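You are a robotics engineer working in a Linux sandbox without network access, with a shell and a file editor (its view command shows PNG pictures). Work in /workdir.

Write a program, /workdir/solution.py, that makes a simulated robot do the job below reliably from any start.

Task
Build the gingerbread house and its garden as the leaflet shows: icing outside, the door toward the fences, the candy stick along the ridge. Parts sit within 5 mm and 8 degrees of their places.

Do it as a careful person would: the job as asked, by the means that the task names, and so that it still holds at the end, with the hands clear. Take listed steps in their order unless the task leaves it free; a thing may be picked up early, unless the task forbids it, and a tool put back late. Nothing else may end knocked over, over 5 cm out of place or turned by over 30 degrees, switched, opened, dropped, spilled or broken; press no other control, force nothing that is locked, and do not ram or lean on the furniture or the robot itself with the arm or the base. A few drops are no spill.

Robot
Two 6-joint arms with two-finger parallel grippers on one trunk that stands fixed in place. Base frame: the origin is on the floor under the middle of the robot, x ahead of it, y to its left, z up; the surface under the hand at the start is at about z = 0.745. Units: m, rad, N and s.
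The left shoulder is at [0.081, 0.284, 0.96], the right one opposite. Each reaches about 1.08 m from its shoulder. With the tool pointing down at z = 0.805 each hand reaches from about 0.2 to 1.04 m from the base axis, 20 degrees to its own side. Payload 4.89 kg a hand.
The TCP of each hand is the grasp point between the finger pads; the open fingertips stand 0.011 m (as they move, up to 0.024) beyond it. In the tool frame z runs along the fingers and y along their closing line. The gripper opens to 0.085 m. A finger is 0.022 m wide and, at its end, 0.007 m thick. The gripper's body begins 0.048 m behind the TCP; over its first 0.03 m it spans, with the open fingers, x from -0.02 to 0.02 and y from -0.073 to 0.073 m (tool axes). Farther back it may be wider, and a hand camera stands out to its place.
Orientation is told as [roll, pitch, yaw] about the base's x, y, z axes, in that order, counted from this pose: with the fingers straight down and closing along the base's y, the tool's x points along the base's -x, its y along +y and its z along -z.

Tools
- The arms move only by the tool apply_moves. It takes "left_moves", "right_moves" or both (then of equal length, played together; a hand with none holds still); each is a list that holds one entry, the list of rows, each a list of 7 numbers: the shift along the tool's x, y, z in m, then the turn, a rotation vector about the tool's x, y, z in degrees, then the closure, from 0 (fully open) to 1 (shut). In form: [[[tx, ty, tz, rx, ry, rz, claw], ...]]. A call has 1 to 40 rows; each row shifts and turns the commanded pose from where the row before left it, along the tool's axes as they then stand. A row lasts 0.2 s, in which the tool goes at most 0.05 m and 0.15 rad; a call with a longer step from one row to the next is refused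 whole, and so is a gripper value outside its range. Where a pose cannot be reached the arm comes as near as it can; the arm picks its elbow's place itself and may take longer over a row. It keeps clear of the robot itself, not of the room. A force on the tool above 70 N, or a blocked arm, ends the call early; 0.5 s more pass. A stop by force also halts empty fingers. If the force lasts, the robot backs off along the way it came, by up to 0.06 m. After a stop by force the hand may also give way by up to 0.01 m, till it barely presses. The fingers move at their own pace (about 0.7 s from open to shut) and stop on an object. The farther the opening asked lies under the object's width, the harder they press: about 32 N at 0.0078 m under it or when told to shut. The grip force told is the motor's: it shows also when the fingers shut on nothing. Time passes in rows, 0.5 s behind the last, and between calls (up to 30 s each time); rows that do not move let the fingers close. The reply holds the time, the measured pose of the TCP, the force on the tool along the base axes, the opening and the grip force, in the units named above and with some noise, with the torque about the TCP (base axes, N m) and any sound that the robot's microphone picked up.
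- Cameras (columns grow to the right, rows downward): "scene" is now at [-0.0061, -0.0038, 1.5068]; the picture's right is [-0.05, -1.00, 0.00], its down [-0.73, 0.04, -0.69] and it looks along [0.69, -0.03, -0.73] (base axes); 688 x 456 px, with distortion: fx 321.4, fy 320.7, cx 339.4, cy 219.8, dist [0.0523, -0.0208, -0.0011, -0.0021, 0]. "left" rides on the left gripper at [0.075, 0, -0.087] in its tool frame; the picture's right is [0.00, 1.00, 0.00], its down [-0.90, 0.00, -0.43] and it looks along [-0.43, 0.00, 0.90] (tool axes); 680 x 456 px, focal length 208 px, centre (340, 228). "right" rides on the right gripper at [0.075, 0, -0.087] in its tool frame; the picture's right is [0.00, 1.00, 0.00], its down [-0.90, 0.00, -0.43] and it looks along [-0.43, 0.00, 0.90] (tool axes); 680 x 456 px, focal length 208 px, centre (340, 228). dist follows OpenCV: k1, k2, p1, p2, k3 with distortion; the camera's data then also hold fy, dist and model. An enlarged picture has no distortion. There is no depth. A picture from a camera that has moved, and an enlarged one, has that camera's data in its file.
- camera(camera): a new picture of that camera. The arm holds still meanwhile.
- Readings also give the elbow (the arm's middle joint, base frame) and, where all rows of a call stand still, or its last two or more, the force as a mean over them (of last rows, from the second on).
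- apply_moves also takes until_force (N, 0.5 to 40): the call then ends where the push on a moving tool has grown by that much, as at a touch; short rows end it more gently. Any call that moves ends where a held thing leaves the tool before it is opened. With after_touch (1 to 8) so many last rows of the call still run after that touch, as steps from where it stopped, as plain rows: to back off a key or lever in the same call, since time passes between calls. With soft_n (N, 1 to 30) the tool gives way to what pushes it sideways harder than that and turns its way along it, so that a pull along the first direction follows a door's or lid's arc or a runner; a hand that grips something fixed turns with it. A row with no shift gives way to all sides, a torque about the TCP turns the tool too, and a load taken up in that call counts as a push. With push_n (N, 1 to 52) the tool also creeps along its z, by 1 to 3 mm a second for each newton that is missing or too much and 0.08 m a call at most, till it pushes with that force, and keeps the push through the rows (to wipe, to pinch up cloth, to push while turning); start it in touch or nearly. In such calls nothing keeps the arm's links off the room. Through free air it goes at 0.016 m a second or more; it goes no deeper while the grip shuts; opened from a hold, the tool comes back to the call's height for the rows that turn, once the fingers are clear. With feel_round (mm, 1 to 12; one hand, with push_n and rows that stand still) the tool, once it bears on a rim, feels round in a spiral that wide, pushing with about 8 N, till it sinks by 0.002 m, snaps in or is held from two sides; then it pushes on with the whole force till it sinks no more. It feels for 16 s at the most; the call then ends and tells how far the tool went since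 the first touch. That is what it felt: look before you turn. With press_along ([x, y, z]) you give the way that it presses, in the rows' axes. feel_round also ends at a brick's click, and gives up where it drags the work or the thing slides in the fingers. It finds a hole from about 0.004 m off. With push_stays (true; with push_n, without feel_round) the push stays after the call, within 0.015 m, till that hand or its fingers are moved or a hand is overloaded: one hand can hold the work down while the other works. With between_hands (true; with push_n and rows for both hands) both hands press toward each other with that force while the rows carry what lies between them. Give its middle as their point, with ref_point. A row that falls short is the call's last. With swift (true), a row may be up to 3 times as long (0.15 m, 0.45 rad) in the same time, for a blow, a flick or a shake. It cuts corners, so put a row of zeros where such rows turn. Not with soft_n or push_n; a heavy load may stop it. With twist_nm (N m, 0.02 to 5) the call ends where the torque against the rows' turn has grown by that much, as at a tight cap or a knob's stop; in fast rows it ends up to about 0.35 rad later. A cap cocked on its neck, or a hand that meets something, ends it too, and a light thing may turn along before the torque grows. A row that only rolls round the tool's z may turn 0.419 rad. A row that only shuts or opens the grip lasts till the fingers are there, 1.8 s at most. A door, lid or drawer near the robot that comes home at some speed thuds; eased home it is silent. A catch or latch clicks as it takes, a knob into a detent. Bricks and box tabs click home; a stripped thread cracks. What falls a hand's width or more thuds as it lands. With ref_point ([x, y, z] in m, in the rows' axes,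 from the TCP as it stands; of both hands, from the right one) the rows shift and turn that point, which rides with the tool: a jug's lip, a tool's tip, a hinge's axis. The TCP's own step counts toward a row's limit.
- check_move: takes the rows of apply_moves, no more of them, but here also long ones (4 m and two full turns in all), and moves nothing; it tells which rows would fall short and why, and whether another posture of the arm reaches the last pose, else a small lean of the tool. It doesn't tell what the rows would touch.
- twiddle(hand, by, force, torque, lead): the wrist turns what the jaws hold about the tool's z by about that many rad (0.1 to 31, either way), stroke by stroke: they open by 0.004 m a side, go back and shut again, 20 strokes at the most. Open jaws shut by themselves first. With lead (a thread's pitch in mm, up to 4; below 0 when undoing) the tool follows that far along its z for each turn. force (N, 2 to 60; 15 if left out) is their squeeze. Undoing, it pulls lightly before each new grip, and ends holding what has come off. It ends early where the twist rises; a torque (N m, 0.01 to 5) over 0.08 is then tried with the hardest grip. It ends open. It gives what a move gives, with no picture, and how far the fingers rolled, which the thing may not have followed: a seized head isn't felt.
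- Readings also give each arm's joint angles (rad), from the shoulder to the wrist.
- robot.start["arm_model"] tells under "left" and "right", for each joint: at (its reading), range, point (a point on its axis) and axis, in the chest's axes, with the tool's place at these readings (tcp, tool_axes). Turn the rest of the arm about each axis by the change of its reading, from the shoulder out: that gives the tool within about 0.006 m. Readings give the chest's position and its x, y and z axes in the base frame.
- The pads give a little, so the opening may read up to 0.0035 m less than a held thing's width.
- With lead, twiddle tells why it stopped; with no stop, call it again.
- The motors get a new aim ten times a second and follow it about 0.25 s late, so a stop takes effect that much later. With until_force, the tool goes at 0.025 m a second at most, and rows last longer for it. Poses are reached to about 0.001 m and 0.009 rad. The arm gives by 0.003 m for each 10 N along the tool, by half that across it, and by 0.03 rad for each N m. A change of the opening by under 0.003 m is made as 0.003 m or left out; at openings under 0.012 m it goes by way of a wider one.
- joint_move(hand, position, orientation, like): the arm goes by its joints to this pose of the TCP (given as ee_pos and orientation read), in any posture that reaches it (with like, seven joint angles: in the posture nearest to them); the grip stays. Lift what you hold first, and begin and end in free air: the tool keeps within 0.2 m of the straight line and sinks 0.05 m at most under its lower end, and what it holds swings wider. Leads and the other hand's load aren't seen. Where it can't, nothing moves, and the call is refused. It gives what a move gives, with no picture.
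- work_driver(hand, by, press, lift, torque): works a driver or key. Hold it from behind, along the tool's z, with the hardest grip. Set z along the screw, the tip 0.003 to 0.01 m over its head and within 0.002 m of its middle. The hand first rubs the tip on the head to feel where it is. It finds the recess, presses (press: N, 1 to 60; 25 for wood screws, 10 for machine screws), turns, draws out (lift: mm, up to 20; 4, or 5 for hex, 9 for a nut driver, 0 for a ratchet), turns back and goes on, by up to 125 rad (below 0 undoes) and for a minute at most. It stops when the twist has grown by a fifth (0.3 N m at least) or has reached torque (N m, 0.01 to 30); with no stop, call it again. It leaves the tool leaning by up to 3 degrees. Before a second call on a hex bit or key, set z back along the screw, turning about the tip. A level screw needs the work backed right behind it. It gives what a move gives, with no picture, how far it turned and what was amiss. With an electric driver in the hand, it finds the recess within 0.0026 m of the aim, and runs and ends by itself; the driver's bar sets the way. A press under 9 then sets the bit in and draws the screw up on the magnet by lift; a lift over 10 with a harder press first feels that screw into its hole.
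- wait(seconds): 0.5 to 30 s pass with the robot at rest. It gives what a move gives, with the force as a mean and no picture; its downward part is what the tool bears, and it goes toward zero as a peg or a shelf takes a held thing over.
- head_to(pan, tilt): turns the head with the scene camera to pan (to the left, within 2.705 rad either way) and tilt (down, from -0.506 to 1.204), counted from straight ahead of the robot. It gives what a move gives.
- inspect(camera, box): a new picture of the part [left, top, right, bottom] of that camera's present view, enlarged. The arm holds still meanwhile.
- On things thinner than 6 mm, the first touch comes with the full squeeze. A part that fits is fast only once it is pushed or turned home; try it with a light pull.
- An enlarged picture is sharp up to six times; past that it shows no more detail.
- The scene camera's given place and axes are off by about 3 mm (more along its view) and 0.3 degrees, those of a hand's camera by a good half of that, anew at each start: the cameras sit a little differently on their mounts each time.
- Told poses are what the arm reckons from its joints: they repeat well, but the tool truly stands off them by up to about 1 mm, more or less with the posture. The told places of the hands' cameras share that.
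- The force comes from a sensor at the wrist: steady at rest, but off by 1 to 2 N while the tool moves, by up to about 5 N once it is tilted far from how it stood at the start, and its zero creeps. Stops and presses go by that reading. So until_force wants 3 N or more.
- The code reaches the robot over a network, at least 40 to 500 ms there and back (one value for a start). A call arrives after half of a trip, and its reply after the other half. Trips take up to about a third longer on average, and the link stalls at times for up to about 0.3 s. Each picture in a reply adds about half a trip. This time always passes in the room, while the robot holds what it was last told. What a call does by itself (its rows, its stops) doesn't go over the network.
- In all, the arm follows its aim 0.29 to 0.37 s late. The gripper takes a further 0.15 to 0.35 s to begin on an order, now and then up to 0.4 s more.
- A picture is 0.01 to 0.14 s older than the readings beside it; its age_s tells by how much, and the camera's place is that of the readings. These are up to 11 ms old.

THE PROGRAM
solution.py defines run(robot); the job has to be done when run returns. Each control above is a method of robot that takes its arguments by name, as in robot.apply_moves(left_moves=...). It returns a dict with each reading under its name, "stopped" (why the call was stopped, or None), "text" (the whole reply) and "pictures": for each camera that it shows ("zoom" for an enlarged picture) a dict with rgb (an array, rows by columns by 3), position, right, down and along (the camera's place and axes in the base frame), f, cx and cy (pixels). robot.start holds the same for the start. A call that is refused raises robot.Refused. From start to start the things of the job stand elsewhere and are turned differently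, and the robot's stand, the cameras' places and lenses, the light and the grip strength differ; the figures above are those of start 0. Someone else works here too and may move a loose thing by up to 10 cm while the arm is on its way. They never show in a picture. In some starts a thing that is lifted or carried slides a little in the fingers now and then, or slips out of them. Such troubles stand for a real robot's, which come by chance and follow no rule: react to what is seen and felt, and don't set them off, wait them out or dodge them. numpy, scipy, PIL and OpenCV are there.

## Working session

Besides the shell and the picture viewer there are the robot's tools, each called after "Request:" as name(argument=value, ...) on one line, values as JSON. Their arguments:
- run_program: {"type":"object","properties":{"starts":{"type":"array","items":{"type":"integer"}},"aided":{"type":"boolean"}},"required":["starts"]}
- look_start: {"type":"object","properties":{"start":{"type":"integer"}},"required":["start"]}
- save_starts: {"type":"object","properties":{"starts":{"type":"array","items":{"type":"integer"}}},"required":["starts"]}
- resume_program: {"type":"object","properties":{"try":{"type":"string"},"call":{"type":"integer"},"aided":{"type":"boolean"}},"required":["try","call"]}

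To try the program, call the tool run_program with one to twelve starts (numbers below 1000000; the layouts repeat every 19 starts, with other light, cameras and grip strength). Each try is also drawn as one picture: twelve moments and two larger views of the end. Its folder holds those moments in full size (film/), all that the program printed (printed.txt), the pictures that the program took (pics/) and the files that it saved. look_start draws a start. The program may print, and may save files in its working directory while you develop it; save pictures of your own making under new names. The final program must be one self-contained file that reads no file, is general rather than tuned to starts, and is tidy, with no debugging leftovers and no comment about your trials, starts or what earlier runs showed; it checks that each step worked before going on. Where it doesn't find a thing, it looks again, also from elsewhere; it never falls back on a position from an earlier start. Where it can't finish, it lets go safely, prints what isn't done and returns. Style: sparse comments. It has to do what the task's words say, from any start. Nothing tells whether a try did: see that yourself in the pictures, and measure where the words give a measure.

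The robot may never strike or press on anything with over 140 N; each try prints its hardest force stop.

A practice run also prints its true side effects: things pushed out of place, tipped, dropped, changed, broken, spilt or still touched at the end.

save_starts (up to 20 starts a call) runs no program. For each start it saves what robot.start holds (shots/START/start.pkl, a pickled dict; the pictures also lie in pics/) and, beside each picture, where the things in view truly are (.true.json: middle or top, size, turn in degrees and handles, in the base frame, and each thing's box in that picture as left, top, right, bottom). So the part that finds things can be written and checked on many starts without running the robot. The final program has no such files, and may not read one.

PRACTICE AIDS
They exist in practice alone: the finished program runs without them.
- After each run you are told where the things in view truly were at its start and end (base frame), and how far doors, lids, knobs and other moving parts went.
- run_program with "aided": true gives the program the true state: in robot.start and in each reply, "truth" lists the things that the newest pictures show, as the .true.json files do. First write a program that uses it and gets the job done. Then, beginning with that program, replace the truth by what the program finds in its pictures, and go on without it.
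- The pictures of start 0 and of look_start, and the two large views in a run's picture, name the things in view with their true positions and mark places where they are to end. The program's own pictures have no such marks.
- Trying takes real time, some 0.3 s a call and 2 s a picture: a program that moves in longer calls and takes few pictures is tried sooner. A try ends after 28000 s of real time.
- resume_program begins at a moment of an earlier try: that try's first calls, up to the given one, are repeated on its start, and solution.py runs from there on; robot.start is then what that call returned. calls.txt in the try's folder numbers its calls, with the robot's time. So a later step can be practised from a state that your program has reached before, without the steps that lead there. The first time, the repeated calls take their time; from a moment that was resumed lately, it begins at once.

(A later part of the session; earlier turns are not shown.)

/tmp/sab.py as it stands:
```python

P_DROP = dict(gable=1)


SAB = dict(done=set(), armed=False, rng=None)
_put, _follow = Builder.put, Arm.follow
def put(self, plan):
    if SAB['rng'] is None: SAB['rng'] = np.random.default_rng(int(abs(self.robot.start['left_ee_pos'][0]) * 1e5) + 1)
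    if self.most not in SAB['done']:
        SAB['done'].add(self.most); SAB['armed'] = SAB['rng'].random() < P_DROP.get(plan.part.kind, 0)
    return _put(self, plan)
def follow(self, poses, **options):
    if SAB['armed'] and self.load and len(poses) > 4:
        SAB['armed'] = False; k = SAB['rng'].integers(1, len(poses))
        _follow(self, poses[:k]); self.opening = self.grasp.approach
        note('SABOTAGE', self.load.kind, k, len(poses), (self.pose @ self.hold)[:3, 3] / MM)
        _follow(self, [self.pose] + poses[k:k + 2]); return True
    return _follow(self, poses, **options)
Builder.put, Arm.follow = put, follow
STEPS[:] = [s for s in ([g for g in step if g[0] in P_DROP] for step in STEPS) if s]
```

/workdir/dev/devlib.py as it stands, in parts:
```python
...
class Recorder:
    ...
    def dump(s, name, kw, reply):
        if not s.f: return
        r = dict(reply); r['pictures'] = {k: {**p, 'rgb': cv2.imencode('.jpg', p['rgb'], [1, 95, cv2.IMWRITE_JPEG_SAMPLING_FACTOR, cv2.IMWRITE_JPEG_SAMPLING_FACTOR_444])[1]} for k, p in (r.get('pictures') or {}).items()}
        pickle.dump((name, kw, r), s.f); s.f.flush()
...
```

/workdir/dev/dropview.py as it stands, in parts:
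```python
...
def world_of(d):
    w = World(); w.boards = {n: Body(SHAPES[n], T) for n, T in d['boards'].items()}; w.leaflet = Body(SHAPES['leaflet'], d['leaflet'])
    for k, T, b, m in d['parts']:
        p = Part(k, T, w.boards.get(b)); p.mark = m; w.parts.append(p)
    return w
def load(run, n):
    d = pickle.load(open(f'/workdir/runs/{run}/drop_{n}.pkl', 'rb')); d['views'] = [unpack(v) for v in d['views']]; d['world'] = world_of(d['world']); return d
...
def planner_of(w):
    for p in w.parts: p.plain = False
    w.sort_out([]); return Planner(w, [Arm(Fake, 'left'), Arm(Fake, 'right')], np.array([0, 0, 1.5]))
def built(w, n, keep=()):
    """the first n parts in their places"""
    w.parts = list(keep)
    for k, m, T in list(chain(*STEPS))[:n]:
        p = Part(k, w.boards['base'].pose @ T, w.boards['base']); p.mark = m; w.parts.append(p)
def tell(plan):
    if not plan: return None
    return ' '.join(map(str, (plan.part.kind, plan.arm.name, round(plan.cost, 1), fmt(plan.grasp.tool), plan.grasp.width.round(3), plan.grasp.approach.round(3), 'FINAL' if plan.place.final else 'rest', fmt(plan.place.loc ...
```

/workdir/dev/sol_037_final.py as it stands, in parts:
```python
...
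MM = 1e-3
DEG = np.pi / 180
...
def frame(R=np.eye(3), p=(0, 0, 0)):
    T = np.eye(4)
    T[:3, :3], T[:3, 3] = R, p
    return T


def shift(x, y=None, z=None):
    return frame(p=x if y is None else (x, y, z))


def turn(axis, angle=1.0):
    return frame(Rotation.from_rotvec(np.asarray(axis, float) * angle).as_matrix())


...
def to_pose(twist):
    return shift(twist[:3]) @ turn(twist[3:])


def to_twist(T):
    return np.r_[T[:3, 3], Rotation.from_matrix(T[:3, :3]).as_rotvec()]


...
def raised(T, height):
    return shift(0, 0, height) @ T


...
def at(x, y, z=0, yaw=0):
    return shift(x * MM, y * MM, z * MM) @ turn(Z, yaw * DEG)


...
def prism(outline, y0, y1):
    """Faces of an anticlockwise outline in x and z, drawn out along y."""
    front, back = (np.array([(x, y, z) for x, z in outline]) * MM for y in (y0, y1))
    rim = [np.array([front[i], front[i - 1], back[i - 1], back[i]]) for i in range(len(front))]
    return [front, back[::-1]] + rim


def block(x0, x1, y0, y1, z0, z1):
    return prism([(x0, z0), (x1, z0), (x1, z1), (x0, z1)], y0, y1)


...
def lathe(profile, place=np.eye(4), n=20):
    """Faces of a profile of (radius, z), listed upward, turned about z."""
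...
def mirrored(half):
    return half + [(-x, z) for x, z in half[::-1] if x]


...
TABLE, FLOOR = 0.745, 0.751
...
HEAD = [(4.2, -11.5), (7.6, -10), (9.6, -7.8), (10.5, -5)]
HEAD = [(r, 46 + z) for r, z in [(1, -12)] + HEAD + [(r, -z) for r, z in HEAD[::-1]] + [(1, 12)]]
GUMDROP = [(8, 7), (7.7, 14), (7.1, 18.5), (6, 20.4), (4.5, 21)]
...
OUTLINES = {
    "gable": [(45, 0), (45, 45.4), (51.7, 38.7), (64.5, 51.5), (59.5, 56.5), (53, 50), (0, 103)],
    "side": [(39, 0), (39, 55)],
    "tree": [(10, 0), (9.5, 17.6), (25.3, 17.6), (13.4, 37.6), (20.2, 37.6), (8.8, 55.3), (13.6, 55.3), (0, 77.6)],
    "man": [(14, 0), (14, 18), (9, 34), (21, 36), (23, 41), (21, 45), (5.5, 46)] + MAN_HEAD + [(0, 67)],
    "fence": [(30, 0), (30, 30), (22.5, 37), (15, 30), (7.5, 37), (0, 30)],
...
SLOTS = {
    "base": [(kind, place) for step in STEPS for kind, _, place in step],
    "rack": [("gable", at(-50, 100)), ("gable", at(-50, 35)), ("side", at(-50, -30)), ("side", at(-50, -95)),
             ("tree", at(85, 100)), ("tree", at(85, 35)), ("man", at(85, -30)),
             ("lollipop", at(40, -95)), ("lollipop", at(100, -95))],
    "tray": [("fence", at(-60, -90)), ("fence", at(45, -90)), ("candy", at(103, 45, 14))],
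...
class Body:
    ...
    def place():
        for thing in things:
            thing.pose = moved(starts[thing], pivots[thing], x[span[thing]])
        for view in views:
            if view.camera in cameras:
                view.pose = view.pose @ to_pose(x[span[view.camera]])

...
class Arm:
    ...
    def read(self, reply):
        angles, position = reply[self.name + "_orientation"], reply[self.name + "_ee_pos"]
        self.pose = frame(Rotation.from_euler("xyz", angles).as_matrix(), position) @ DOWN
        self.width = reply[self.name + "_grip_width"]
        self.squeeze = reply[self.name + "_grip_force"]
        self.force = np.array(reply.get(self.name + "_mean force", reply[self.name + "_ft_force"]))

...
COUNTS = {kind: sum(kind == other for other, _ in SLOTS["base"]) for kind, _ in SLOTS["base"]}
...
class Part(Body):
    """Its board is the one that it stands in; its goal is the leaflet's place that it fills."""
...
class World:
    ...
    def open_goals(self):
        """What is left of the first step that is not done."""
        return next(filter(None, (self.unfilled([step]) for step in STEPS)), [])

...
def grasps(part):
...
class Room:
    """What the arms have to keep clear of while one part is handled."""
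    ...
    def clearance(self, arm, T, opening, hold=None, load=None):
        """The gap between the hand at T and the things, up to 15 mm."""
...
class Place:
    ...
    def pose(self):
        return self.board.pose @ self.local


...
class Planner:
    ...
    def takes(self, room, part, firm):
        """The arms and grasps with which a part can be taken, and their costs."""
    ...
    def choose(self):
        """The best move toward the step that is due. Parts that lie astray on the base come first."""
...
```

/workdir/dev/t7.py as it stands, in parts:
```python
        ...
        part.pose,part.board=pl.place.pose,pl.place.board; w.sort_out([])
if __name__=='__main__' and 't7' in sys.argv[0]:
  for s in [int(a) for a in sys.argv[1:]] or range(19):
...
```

View /workdir/v/a.png

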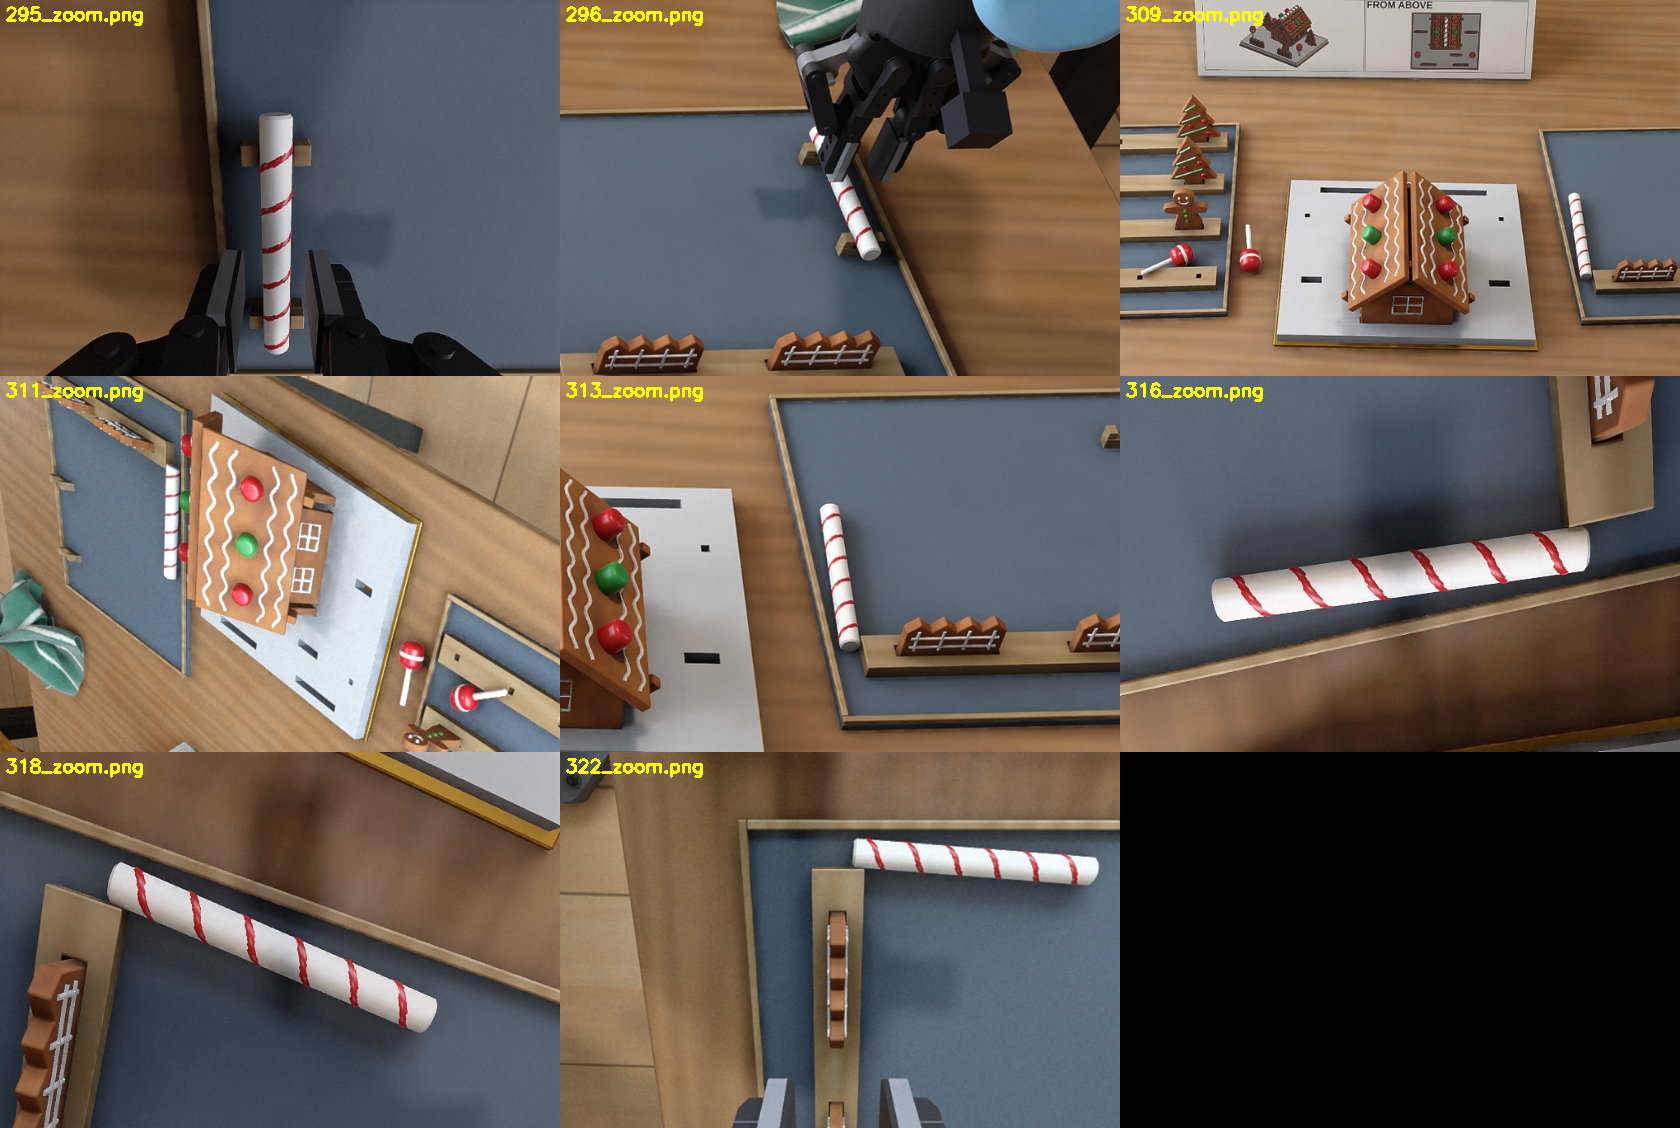

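```bash
cd /workdir; cat dev/dropview.py; echo ------; cat dev/drop.py; echo -----; cat dev/t49.py; echo ----; cat dev/t50.py; echo; cat dev/sab.py; python3 -c "import mujoco; print(mujoco.__version__)"; python3 -c "import pybullet"
```

```text
exec(open('/workdir/dev/replay.py').read())
def unpack(d):
    v = View.__new__(View); vars(v).update(d); v.rgb = cv2.imdecode(d['jpg'], 1).astype(np.float32) / 0.75
    v.hands = [Body(gripper_shape(*k), T) for k, T in d['hands']]; v.camera = None; v.closed = {}; return v
def world_of(d):
    w = World(); w.boards = {n: Body(SHAPES[n], T) for n, T in d['boards'].items()}; w.leaflet = Body(SHAPES['leaflet'], d['leaflet'])
    for k, T, b, m in d['parts']:
        p = Part(k, T, w.boards.get(b)); p.mark = m; w.parts.append(p)
    return w
def load(run, n):
    d = pickle.load(open(f'/workdir/runs/{run}/drop_{n}.pkl', 'rb')); d['views'] = [unpack(v) for v in d['views']]; d['world'] = world_of(d['world']); return d
def u8(v): return v.rgb[:, :, ::-1].clip(0, 255).astype(np.uint8).copy()
class Fake:
    start = {f'{s}_{k}': v for s in ('left', 'right') for k, v in dict(orientation=[0, 0, 0], ee_pos=[0.6, 0, 1], grip_width=0.085, grip_force=0, ft_force=[0, 0, 0]).items()}
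def planner_of(w):
    for p in w.parts: p.plain = False
    w.sort_out([]); return Planner(w, [Arm(Fake, 'left'), Arm(Fake, 'right')], np.array([0, 0, 1.5]))
def built(w, n, keep=()):
    """the first n parts in their places"""
    w.parts = list(keep)
    for k, m, T in list(chain(*STEPS))[:n]:
        p = Part(k, w.boards['base'].pose @ T, w.boards['base']); p.mark = m; w.parts.append(p)
def tell(plan):
    if not plan: return None
    return ' '.join(map(str, (plan.part.kind, plan.arm.name, round(plan.cost, 1), fmt(plan.grasp.tool), plan.grasp.width.round(3), plan.grasp.approach.round(3), 'FINAL' if plan.place.final else 'rest', fmt(plan.place.local), [round(np.arccos(min(1, -(T @ plan.grasp.tool)[2, 2])) / DEG) for T in (plan.part.pose, plan.place.pose)])))
------
def run(robot):
    robot = Recorder(robot)
    b = Builder(robot); b.calibrate(); b.survey(); w = b.world
    seed = int(abs(robot.start['left_ee_pos'][0]) * 1e4); rng = np.random.default_rng(seed)
    eye = b.scene.whole.pose[:3, 3]
    def sides():
        return b.watch(np.vstack([b.base.corners, around(b.base.middle, 0.05, TABLE, TABLE + 0.12)]))
    pickle.dump(dict(world=dump_world(w), views=[pack(v) for v in b.overview()[1:] + sides()]), open('drop_first.pkl', 'wb'))
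    order = list(rng.permutation(['gable', 'gable', 'side', 'side', 'tree', 'man', 'fence', 'roof', 'tree', 'candy']))
    for n, kind in enumerate(order):
        try:
            parts = [p for p in w.parts if p.kind == kind and not p.goal]
            if not parts: continue
            part = parts[rng.integers(len(parts))]
            goals = [g for step in STEPS for g in step if g[0] == kind]
            places = slot_places(kind, b.base, [goals[rng.integers(len(goals))][2]])
            plan = best_plan(w, eye, part, takes(w, b.arms, part, True), places)
            if not plan: continue
            b.fetch(plan); arm = plan.arm
            route = Room(w, part).route(arm, arm.pose, raised(plan.place.pose @ inv(arm.hold), plan.place.hover + 0.02), 0.007, arm.hold, part)
            k = rng.integers(1, len(route) - 3)
            arm.follow(route[:k]); arm.opening = plan.grasp.approach
            try: arm.follow(route[k:k + 3])
            except Trouble: pass
            last = arm.pose @ arm.hold
            arm.load = arm.hold = None; w.parts.remove(part)
            b.park(b.arms)
            views = b.overview(); truth = robot.truths(4)
            views = views[1:] + sides()
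            word = {'candy': 'candy', 'side': 'side'}.get(kind, kind)
            cand = [t for t in truth if word in t['name'] and 'board' not in t['name']]
            known = [p.middle for p in w.parts if p.kind == kind] + b.__dict__.setdefault('lost', [])
            cand = [t for t in cand if all(np.linalg.norm(np.array(t['centre']) - m) > 0.012 for m in known)]
            note('DROP', n, kind, 'row', k, len(route), 'from', last[:3, 3] / MM, [(t['centre'], t['yaw'], t['tilt']) for t in cand])
            if cand:
                c = np.array(cand[0]['centre']); b.lost.append(c)
                area = around(c, 0.075, TABLE, TABLE + 0.03); a = b.nearest_arm(c)
                for d, spin in (((0, 0, 0), 0), ((0, -0.04, 0), -100), ((0, 0.04, 0), 100)):
                    b.look_over(a, area + d, 0.89, spin) if 0 else None
                    views.append(b.look_over(a, area, 0.89, spin))
            pickle.dump(dict(kind=kind, last=last, world=dump_world(w), views=[pack(v) for v in views], truth=truth, it=cand), open(f'drop_{n}.pkl', 'wb'))
        except Trouble as t:
            note('TROUBLE', t)
            for arm in b.arms:
                if arm.load:
                    w.parts.remove(arm.load); arm.load = arm.hold = None; arm.grip(0.024)
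-----
exec(open('/workdir/dev/dropview.py').read())
r=Replay('035_start116'); b=Builder(r); V=b.overview()
w=World()
try: w.find_boards(V,SLOTS)
except Trouble as t: print(t)
print(open('log.txt').read()[-700:])
rgb=plan_view(V,FLOOR+0.004); bright = rgb[..., 1] > 0.75 * np.percentile(rgb[..., 1], 98.5)
m=has_colour(rgb,'white')
print([fmt(T) for T in matches(m&bright,[(-145, 145, -120, 120, -1.5), (-127, 127, -102, 102, 1)],np.arange(0,180,3),4)])
sheet([rgb[:,:,::-1].clip(0,255).astype(np.uint8),np.dstack([m,m&bright,m&bright]).astype(np.uint8)*255],2,s=2)
----
exec(open('/workdir/dev/dropview.py').read())
for r in sorted(glob.glob('/workdir/runs/036_*'))+sorted(glob.glob('/workdir/runs/029_*')):
    for f in sorted(glob.glob(r+'/w*.pkl')):
        w=world_of(pickle.load(open(f,'rb'))); P=planner_of(w)
        if w.open_goals() and w.open_goals()[0][0]=='man': print(r[-3:],tell(P.choose())); break



SAB = dict(done=set(), armed=False, rng=None)
_put, _follow = Builder.put, Arm.follow
def put(self, plan):
    if SAB['rng'] is None: SAB['rng'] = np.random.default_rng(int(abs(self.robot.start['left_ee_pos'][0]) * 1e5) + 1)
    if self.most not in SAB['done']:
        SAB['done'].add(self.most); SAB['armed'] = SAB['rng'].random() < P_DROP.get(plan.part.kind, 0)
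    return _put(self, plan)
def follow(self, poses, **options):
    if SAB['armed'] and self.load and len(poses) > 4:
        SAB['armed'] = False; k = SAB['rng'].integers(1, len(poses))
        _follow(self, poses[:k]); self.opening = self.grasp.approach
        note('SABOTAGE', self.load.kind, k, len(poses), (self.pose @ self.hold)[:3, 3] / MM)
        _follow(self, [self.pose] + poses[k:k + 2]); return True
    return _follow(self, poses, **options)
Builder.put, Arm.follow = put, follow
STEPS[:] = [s for s in ([g for g in step if g[0] in P_DROP] for step in STEPS) if s]
3.10.0Traceback (most recent call last):
  File "<string>", line 1, in <module>
    import pybullet
ModuleNotFoundError: No module named 'pybullet'
```

```bash
cd /workdir; for d in runs/02[1-9]_* runs/03*; do s=$(grep -h "slipped" $d/printed.txt 2>/dev/null | sed 's/Looking again: a //; s/ slipped.*//' | tr '\n' ' '); n=$(grep -hc SLID $d/log.txt 2>/dev/null); echo "$d: $s | SLID $n | $(grep -h 'Not done' $d/printed.txt 2>/dev/null | cut -c1-60)"; done; grep -ln "mujoco" dev/*.py
```

```text
runs/021_start0:  | SLID 13 | Not done: lollipop
runs/021_start3:  | SLID 3 | Not done: lollipop, lollipop
runs/021_start4: roof  | SLID 1 | 
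runs/021_start5:  | SLID 2 | Not done: lollipop, lollipop
runs/022_start1: lollipop  | SLID 6 | Not done: lollipop
runs/022_start10: roof  | SLID 7 | 
runs/022_start6:  | SLID 6 | Not done: side, side
runs/022_start7: lollipop  | SLID 3 | Not done: lollipop
runs/022_start8:  | SLID 9 | 
runs/022_start9:  | SLID 5 | Not done: tree
runs/023_start12:  | SLID 0 | 
runs/023_start15:  | SLID 0 | 
runs/024_start6:  | SLID 14 | Not done: lollipop, fence, fence
runs/024_start9:  | SLID 4 | 
runs/025_start13: gable  | SLID 0 | 
runs/025_start14: gable  | SLID 0 | 
runs/025_start16: gable  | SLID 0 | 
runs/025_start17: roof  | SLID 6 | 
runs/026_start13: gable  | SLID 0 | Not done: gable, side, side, roof, roof, candy, tree, tree, 
runs/026_start14: gable  | SLID 0 | Not done: gable, side, side, roof, roof, candy, tree, tree, 
runs/026_start16: gable side candy  | SLID 8 | Not done: tree, man, lollipop, lollipop, fence, fence
runs/026_start17: roof candy  | SLID 13 | 
runs/027_start101: gable gable gable gable gable gable gable gable gable  | SLID 2 | Not done: gable
runs/027_start102: gable gable  | SLID 0 | Not done: gable
runs/027_start103: gable gable  | SLID 1 | 
runs/027_start104: gable gable  | SLID 6 | Not done: gable
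runs/028_start105: roof  | SLID 0 | 
runs/028_start106:  | SLID 4 | 
runs/028_start107:  | SLID 0 | 
runs/028_start108:  | SLID 0 | 
runs/028_start109:  | SLID 1 | 
runs/028_start110:  | SLID 3 | 
runs/029_start111:  | SLID 8 | 
runs/029_start112:  | SLID 4 | 
runs/029_start113:  | SLID 8 | 
runs/029_start114:  | SLID 7 | 
runs/029_start115:  | SLID 4 | 
runs/029_start116:  | SLID 8 | Not done: lollipop, fence, fence
runs/029_start117:  | SLID 1 | 
runs/029_start118:  | SLID 6 | 
runs/030_start111:  | SLID  | 
runs/030_start113:  | SLID  | 
runs/031_start113:  | SLID  | 
runs/032_start107:  | SLID  | 
runs/033_start114:  | SLID  | 
runs/034_start116:  | SLID  | 
runs/035_start116:  | SLID 0 | Not done: gable, gable, side, side, roof, roof, candy, tree,
runs/036_start119: lollipop  | SLID 1 | 
runs/036_start120:  | SLID 2 | 
runs/036_start121: candy lollipop  | SLID 6 | 
runs/036_start122: roof  | SLID 2 | 
runs/036_start123:  | SLID 2 | 
runs/036_start124:  | SLID 3 | 
runs/036_start125:  | SLID 2 | 
runs/036_start135:  | SLID 2 | 
runs/037_start126:  | SLID  | 
runs/037_start127:  | SLID  | 
runs/037_start128:  | SLID  | 
runs/037_start129:  | SLID  | 
runs/037_start130:  | SLID  | 
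runs/037_start131:  | SLID  | 
runs/037_start132:  | SLID  | 
runs/037_start133: lollipop  | SLID  | 
runs/037_start134:  | SLID  | 
runs/037_start136:  | SLID  | 
runs/037_start137: candy  | SLID  | Not done: candy, tree, tree, man, lollipop, lollipop, fence,
runs/037_start154:  | SLID  | 
```

```bash
cd /workdir; cat > dev/t51.py <<'EOF'
exec(open('/workdir/dev/dropview.py').read())
def B(x,y,yaw): return shift(x,y,FLOOR)@turn(Z,yaw*DEG)
d=pickle.load(open('/workdir/runs/036_start121/w028.pkl','rb'))
w=world_of(d)
w.boards['base'].pose=B(.591,-.052,89); w.boards['rack'].pose=B(.655,.263,-88); w.boards['tray'].pose=B(.652,-.353,-88)
built(w,6)
for k,T in SLOTS['tray'][:2]: w.parts.append(Part(k,w.boards['tray'].pose@T,w.boards['tray']))
c=Part('candy',shift(.62,-.241,.757)@turn(Z,87*DEG)); w.parts.append(c)
P=planner_of(w); room=Room(w,c)
print(fmt(inv(w.boards['tray'].pose)@c.pose))
print(len(P.takes(room,c,False)), tell(P.choose()))
g=sorted((room.clearance(P.arms[1],c.pose@g.tool,g.approach)/MM for g in grasps(c)),reverse=True); print(np.array(g[:10]))
EOF
python3 dev/t51.py
```

```text
[-113.05  -28.07    6.      0.      0.    175.  ]
0 fence left 0.0 [  0.     0.    43.25   0.   180.     0.  ] 0.007 0.024 rest [-50. 100.   0.   0.   0.   0.] [0, 0]
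[0.4  0.4  0.34 0.34 0.34 0.34 0.34 0.34 0.34 0.34]
```

```bash
cd /workdir; for r in 036_start121 036_start122 036_start119 028_start105 022_start10 021_start4 025_start17 022_start1 022_start7; do echo "== $r"; grep -B7 -A14 "TROUBLE.*slipped" runs/$r/log.txt | grep -E "#|loose|TROUBLE|hold" | cut -c1-170 | grep -B5 -A2 TROUBLE;  grep -A60 "TROUBLE.*slipped" runs/$r/log.txt | grep -E "^study|^slot base" | head -3 | cut -c1-140; done
```

```text
== 036_start121
    #281 470.8 r [719.8 -503.7 786.7] F [-0.8 0.11 -0.22] w 11.7 g 6.5   
hold [0.46 0.27 0.52 0.01 0.08 0.06]
    #282 472.6 r [719.8 -503.9 802.4] F [-1. 0. -0.7] w 11.7 g 6.8   
    #283 475.3 r [729.2 -443.7 820.3] F [-1.2 0. -0.4] w 8.1 g 0.1  stopped in row 9 (right hand): the held thing left the tool 
    #285 478.0 r [729.1 -443.7 820.2] F [-1.06 0.08 -0.4 ] w 20.1 g 0.1   
TROUBLE a candy slipped out of the fingers
    #286 483.7 r [490.1 -439.5 1100.1] F [-0.4 0.8 0.7] w 20.1 g 0.1   
    #493 853.0 l [703.2 124.6 796.9] F [1.5 -1.5 -1.6] w 23.1 g 9.9 {'until_force': 5}  
    #494 854.3 l [703.2 123.7 790.7] F [1.43 -1.47 -0.64] w 18.9 g 0.8 {'until_force': 4} stopped in row 5 (left hand): the held thing left the tool 
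TROUBLE the part met something
    #495 858.6 l [640.3 419.8 918.8] F [1.7 -1.6 -1.2] w 18.3 g 0.1   
    #497 861.0 l [640.3 419.7 918.6] F [1.72 -1.55 -1.42] w 30.3 g 0.0   
TROUBLE a lollipop slipped out of the fingers
    #498 866.9 l [489.8 440.3 1100. ] F [1.6 -0.3 -2.1] w 30.3 g 0.1   
slot base candy 0.42 0.07 120
slot base candy 0.32 0.31 157
slot base candy 0.27 0.13 139
== 036_start122
    #221 347.7 r [695.3 -349.2 786.2] F [-0.1 0.29 0.79] w 14.4 g 13.5   
hold [0.76 -0.19 0.47 -0.03 0.09 -0.36]
    #222 349.2 r [695.2 -349.3 801.7] F [-0.3 0.7 -0.7] w 14.4 g 12.3   
    #223 352.8 r [685. -122.5 906.2] F [-0.4 -0.6 -0.2] w 10.0 g 0.1  stopped in row 14 (right hand): the held thing left the tool 
    #225 355.2 r [685. -122.7 906. ] F [-0.41 -0.46 -0.14] w 23.3 g 0.0   
TROUBLE a roof slipped out of the fingers
    #226 359.0 r [489.6 -439.5 1100.5] F [-1.3 1.8 0.7] w 23.3 g 0.0   
slot base roof 0.21 0.19 373
study roof [662.19 -154.43 754.97] [-0. 0.09 -1. ] 0.79 0.9 674 [0.23 0.47 0.6 0.5 1. 0.22]
== 036_start119
    #440 725.4 l [509.1 55.8 819.4] F [-0.6 1.3 -0.4] w 14.0 g 0.3  stopped in row 2 (left hand): the held thing left the tool 
    #441 727.6 l [508.7 55.9 939.7] F [0.4 1.7 -1.1] w 13.6 g 0.0   
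    #443 730.1 l [508.7 55.9 939.6] F [0.34 1.41 -0.91] w 29.6 g 0.1   
TROUBLE a lollipop slipped out of the fingers
    #444 734.7 l [490.6 441. 1099.7] F [-1.4 -0.6 1. ] w 29.6 g 0.0   
slot base lollipop 0.85 0.82 117
== 028_start105
    #181 297.9 r [695.3 -371.2 783.7] F [0.46 0.52 0.66] w 14.4 g 16.8   
hold [-0.24 -0.02 0.17 0.05 -0.28 -0.01]
    #182 299.5 r [695.5 -371.1 799.4] F [0.1 0.1 -0.5] w 14.4 g 17.1   
    #183 301.4 r [681. -323.9 833.3] F [0.4 1.1 0.7] w 9.4 g 0.1  stopped in row 5 (right hand): the held thing left the tool 
    #185 303.9 r [681. -323.9 833.3] F [0.35 0.95 0.76] w 23.0 g 0.0   
TROUBLE a roof slipped out of the fingers
    #186 308.1 r [489.4 -440. 1100.3] F [1.5 0.8 0.2] w 23.0 g 0.1   
slot base roof 0.21 0.21 504
slot base roof 0.12 0.1 365
study roof [691.84 -356.38 761.09] [0. 0. 1.] 0.81 0.92 978 [0.09 0.1 0.14 0.14 0.23 0.05]
== 022_start10
    #172 275.7 r [695.8 -266. 785.3] F [-0.19 -0.32 0.15] w 14.4 g 9.6   
hold [0.02 -0.18 0.7 0.07 0.26 0.19]
    #173 277.5 r [695.6 -266. 800.8] F [-0.1 -0.3 -0.5] w 14.4 g 10.2   
    #174 279.0 r [695.5 -265.7 879.6] F [-0.2 -0.5 0.1] w 10.9 g 0.0  stopped in row 5 (right hand): the held thing left the tool 
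    #176 281.5 r [695.5 -265.8 879.6] F [-0.3 -0.34 -0.09] w 22.7 g 0.0   
TROUBLE a roof slipped out of the fingers
    #177 285.3 r [489.6 -440.1 1099.6] F [-0.8 -1.2 0.6] w 22.7 g 0.1   
slot base roof 0.19 0.22 535
slot base roof 0.11 0.13 359
== 021_start4
    #175 292.0 r [696.9 -378.2 782.5] F [0.44 -0.24 1.25] w 15.2 g 10.6   
hold [0.17 0.46 -0.22 -0.11 -0.42 0.33]
    #176 293.8 r [696.9 -378.5 798.1] F [-0.2 -0.3 -1.2] w 15.2 g 10.4   
    #177 295.8 r [695.5 -375.8 911.4] F [0.3 -0.4 -0.5] w 11.1 g 0.1  stopped in row 7 (right hand): the held thing left the tool ['heard']
    #179 298.5 r [695.5 -375.9 911.3] F [0.32 -0.47 -0.42] w 23.3 g 0.0   
TROUBLE a roof slipped out of the fingers
    #180 304.4 r [490.6 -439.2 1100. ] F [-0.6 -0.9 -0.4] w 23.3 g 0.2   
slot base roof 0.2 0.17 545
slot base roof 0.17 0.21 557
== 025_start17
hold [0.05 0.47 0.23 0.13 0.29 0.11]
    #209 355.2 r [728.4 -383.9 800. ] F [-0.1 1.1 -0.5] w 14.8 g 10.8   
    #210 359.4 r [755.8 -212.9 855.9] F [-0.5 0.4 -0.3] w 14.8 g 10.6   
    #211 361.3 r [756.9 -190.3 856.8] F [-1.1 -0.3 0.8] w 28.1 g 0.0   
    #213 363.9 r [756.9 -190.6 856.6] F [-1.14 -0.26 0.72] w 22.8 g 0.1   
TROUBLE a roof slipped out of the fingers
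    #214 368.0 r [489.9 -440.5 1098.6] F [-1.2 0.3 0.3] w 22.8 g 0.0   
slot base roof 0.19 0.18 434
slot base roof 0.16 0.21 456
study roof [753.81 -189.73 757.19] [-0. 0.02 -1. ] 0.91 0.87 595 [0.15 0.29 0.45 0.39 0.48 0.24]
== 022_start1
    #387 624.5 r [645.2 -177.3 901.2] F [-3.5 -1.1 -1.8] w 14.8 g 0.1 {'until_force': 6} stopped in row 2 (right hand): the held thing left the tool ['heard']
    #389 627.0 r [645.2 -177.3 901.4] F [-3.64 -1. -1.45] w 30.0 g 0.1   
TROUBLE a lollipop slipped out of the fingers
    #390 631.8 r [489.9 -440.3 1099.7] F [-1.4 -0.3 -1.2] w 30.0 g 0.0   
slot base lollipop 0.04 0.4 130
slot base lollipop 0.07 0.45 107
study lollipop [725.03 -137.16 772.17] [-0.44 -0.9 -0.03] 0.81 0.76 272 [0.53 0.13 0.14 0.21 1.18 0. ]
== 022_start7
    #410 805.4 l [704.8 120.7 780. ] F [2.03 0.19 0.86] w 18.8 g 17.8   
hold [0.19 0.25 0.49 0.05 0.16 -0.38]
    #411 807.5 l [704.7 120.6 795.7] F [1.7 -0.1 0.1] w 18.8 g 18.5   
    #412 813.5 l [680.2 -27.9 941.5] F [-0.4 -2.3 0.2] w 14.4 g 0.1  stopped in row 25 (left hand): the held thing left the tool ['heard']
    #414 816.7 l [680.2 -27.9 941.5] F [-0.11 -2.3 -0.08] w 29.6 g 0.1   
TROUBLE a lollipop slipped out of the fingers
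    #415 821.5 l [489.3 439.7 1099.8] F [0. -0.6 -1.8] w 29.6 g 0.1   
slot base lollipop 0.08 0.49 113
study lollipop [713.11 -135.56 771.72] [-0.11 0.99 -0.03] 0.76 0.74 200 [0.68 0.16 0.19 0.28 1.77 0. ]
```

```bash
cd /workdir; cat > dev/mc.py <<'EOF'
# my own drop model, from my measured shapes
exec(open('/workdir/dev/dropview.py').read().replace("exec(open('/workdir/dev/replay.py').read())","exec(open('/workdir/dev/replay.py').read().replace('/tmp/rp','/tmp/rp_%d'%__import__('os').getpid()))"))
import mujoco
def pq(T):
    q=Rotation.from_matrix(T[:3,:3]).as_quat(); return f'pos="{T[0,3]} {T[1,3]} {T[2,3]}" quat="{q[3]} {q[0]} {q[1]} {q[2]}"'
def hull(kind):
    if kind=='gable': return [prism([(-45,0),(45,0),(45,58),(0,103),(-45,58)],-3.5,3.5)]+[prism([(s*45,45.4),(s*51.7,38.7),(s*64.5,51.5),(s*59.5,56.5)],-3.5,3.5) for s in (1,-1)]
    if kind in OUTLINES: return [prism(mirrored(OUTLINES[kind]),-3.5,3.5)]
    if kind=='roof': return [block(-36.2,36.2,-65,65,0,7)]+[lathe(GUMDROP,at(0,y),14) for y in (-40,0,40)]
    if kind=='lollipop': return [lathe(HEAD,n=40)]
    return []
ASSET=''.join(f'<mesh name="{k}{i}" vertex="{" ".join("%.6f"%x for x in np.unique(np.vstack(f).round(6),axis=0).ravel())}"/>' for k in COUNTS for i,f in enumerate(hull(k)))
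def geoms(kind):
    s=''.join(f'<geom type="mesh" mesh="{kind}{i}"/>' for i in range(len(hull(kind))))
    if kind=='candy': s+='<geom type="cylinder" fromto="0 -.055 0 0 .055 0" size=".006"/>'
    if kind=='lollipop': s+='<geom type="cylinder" fromto="0 0 0 0 0 .035" size=".0025"/>'
    return s
def drop(w,part,T,v,roll=3e-4):
    s=f'<geom type="plane" size="2 2 1" pos="0 0 {TABLE}"/>'
    for b in [*w.boards.values(),w.leaflet]:
        for P,h in b.shape.boxes: s+=f'<geom type="box" size="{h[0]} {h[1]} {h[2]}" {pq(b.pose@P)}/>'
    for p in w.parts:
        if p is not part: s+=f'<body {pq(p.pose)}>{geoms(p.kind)}</body>'
    s+=f'<body {pq(T)}><freejoint/>{geoms(part.kind)}</body>'
    m=mujoco.MjModel.from_xml_string(f'<mujoco><option timestep="0.001" cone="elliptic"/><default><geom condim="6" friction="0.6 0.002 {roll}" solref="0.004 0.7"/></default><asset>{ASSET}</asset><worldbody>{s}</worldbody></mujoco>')
    d=mujoco.MjData(m); d.qvel[:6]=v; mujoco.mj_step(m,d,3000)
    q=d.qpos; return frame(Rotation.from_quat(np.r_[q[4:7],q[3]]).as_matrix(),q[:3])
if __name__=='__main__':
    rng=np.random.default_rng(int(sys.argv[1])); out=[]
    for r in sorted(glob.glob('/workdir/runs/036_*')+glob.glob('/workdir/runs/029_*'))[int(sys.argv[1])::2]:
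        for f in sorted(glob.glob(r+'/w*.pkl')):
            D=pickle.load(open(f,'rb')); w=world_of(D); P=planner_of(w); g=w.open_goals()
            if not g or not any(x[0] in('roof','candy','lollipop') for x in g) or g[0][0]=='man': continue
            plan=P.choose()
            if not plan or plan.part.kind not in('roof','candy','lollipop'): continue
            part,gr=plan.part,plan.grasp
            route=Room(w,part).route(plan.arm,raised(part.pose@gr.tool,0.016),raised(plan.place.pose@gr.tool,plan.place.hover),gr.width,inv(gr.tool),part)
            if not route: continue
            for n in range(10 if part.kind=='candy' else 4):
                k=rng.integers(1,len(route)); A,B=route[k-1]@inv(gr.tool),route[k]@inv(gr.tool)
                T=A@to_pose(to_twist(inv(A)@B)*rng.random())
                v=np.r_[(B-A)[:3,3]/0.2*rng.uniform(.5,1),rng.normal(size=3)*1.5]
                E=drop(w,part,T,v,10**rng.uniform(-4.5,-3.5)); i=w.parts.index(part)
                out.append((f,i,E))
            print(f,part.kind,flush=True)
    pickle.dump(out,open('/workdir/dev/mc%s.pkl'%sys.argv[1],'wb'))
EOF
export OMP_NUM_THREADS=1 OPENBLAS_NUM_THREADS=1; time (python3 dev/mc.py 0 > /tmp/mc0.txt 2>&1 & python3 dev/mc.py 1 > /tmp/mc1.txt 2>&1; wait); tail -3 /tmp/mc0.txt; wc -l /tmp/mc?.txt
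```

```text
Still running in the background as job /tmp/bash_jobs.1000/2cae0ed0f510 (pid 13552).
```

```bash
wc -l /tmp/mc?.txt; tail -n 3 /tmp/mc0.txt /tmp/mc1.txt; ps aux --sort=-%cpu | head -5 | cut -c1-160
```

```text
  53 /tmp/mc0.txt
  53 /tmp/mc1.txt
 106 total
==> /tmp/mc0.txt <==
/workdir/runs/036_start125/w363.pkl lollipop
/workdir/runs/036_start125/w398.pkl lollipop
/workdir/runs/036_start125/w429.pkl lollipop

==> /tmp/mc1.txt <==
/workdir/runs/036_start135/w199.pkl roof
/workdir/runs/036_start135/w226.pkl candy
/workdir/runs/036_start135/w366.pkl lollipop
USER       PID %CPU %MEM    VSZ   RSS TTY      STAT START   TIME COMMAND
root      8448  0.6  0.0      0     0 ?        I    13:39   2:01 [kdamond.0]
root         1  0.4  0.3  67636 14860 ?        S<Ll Dec25   5:01 /process_api --firecracker-init --addr 0.0.0.0:2024 --max-ws-buffer-size 32768 --block-local-co
```

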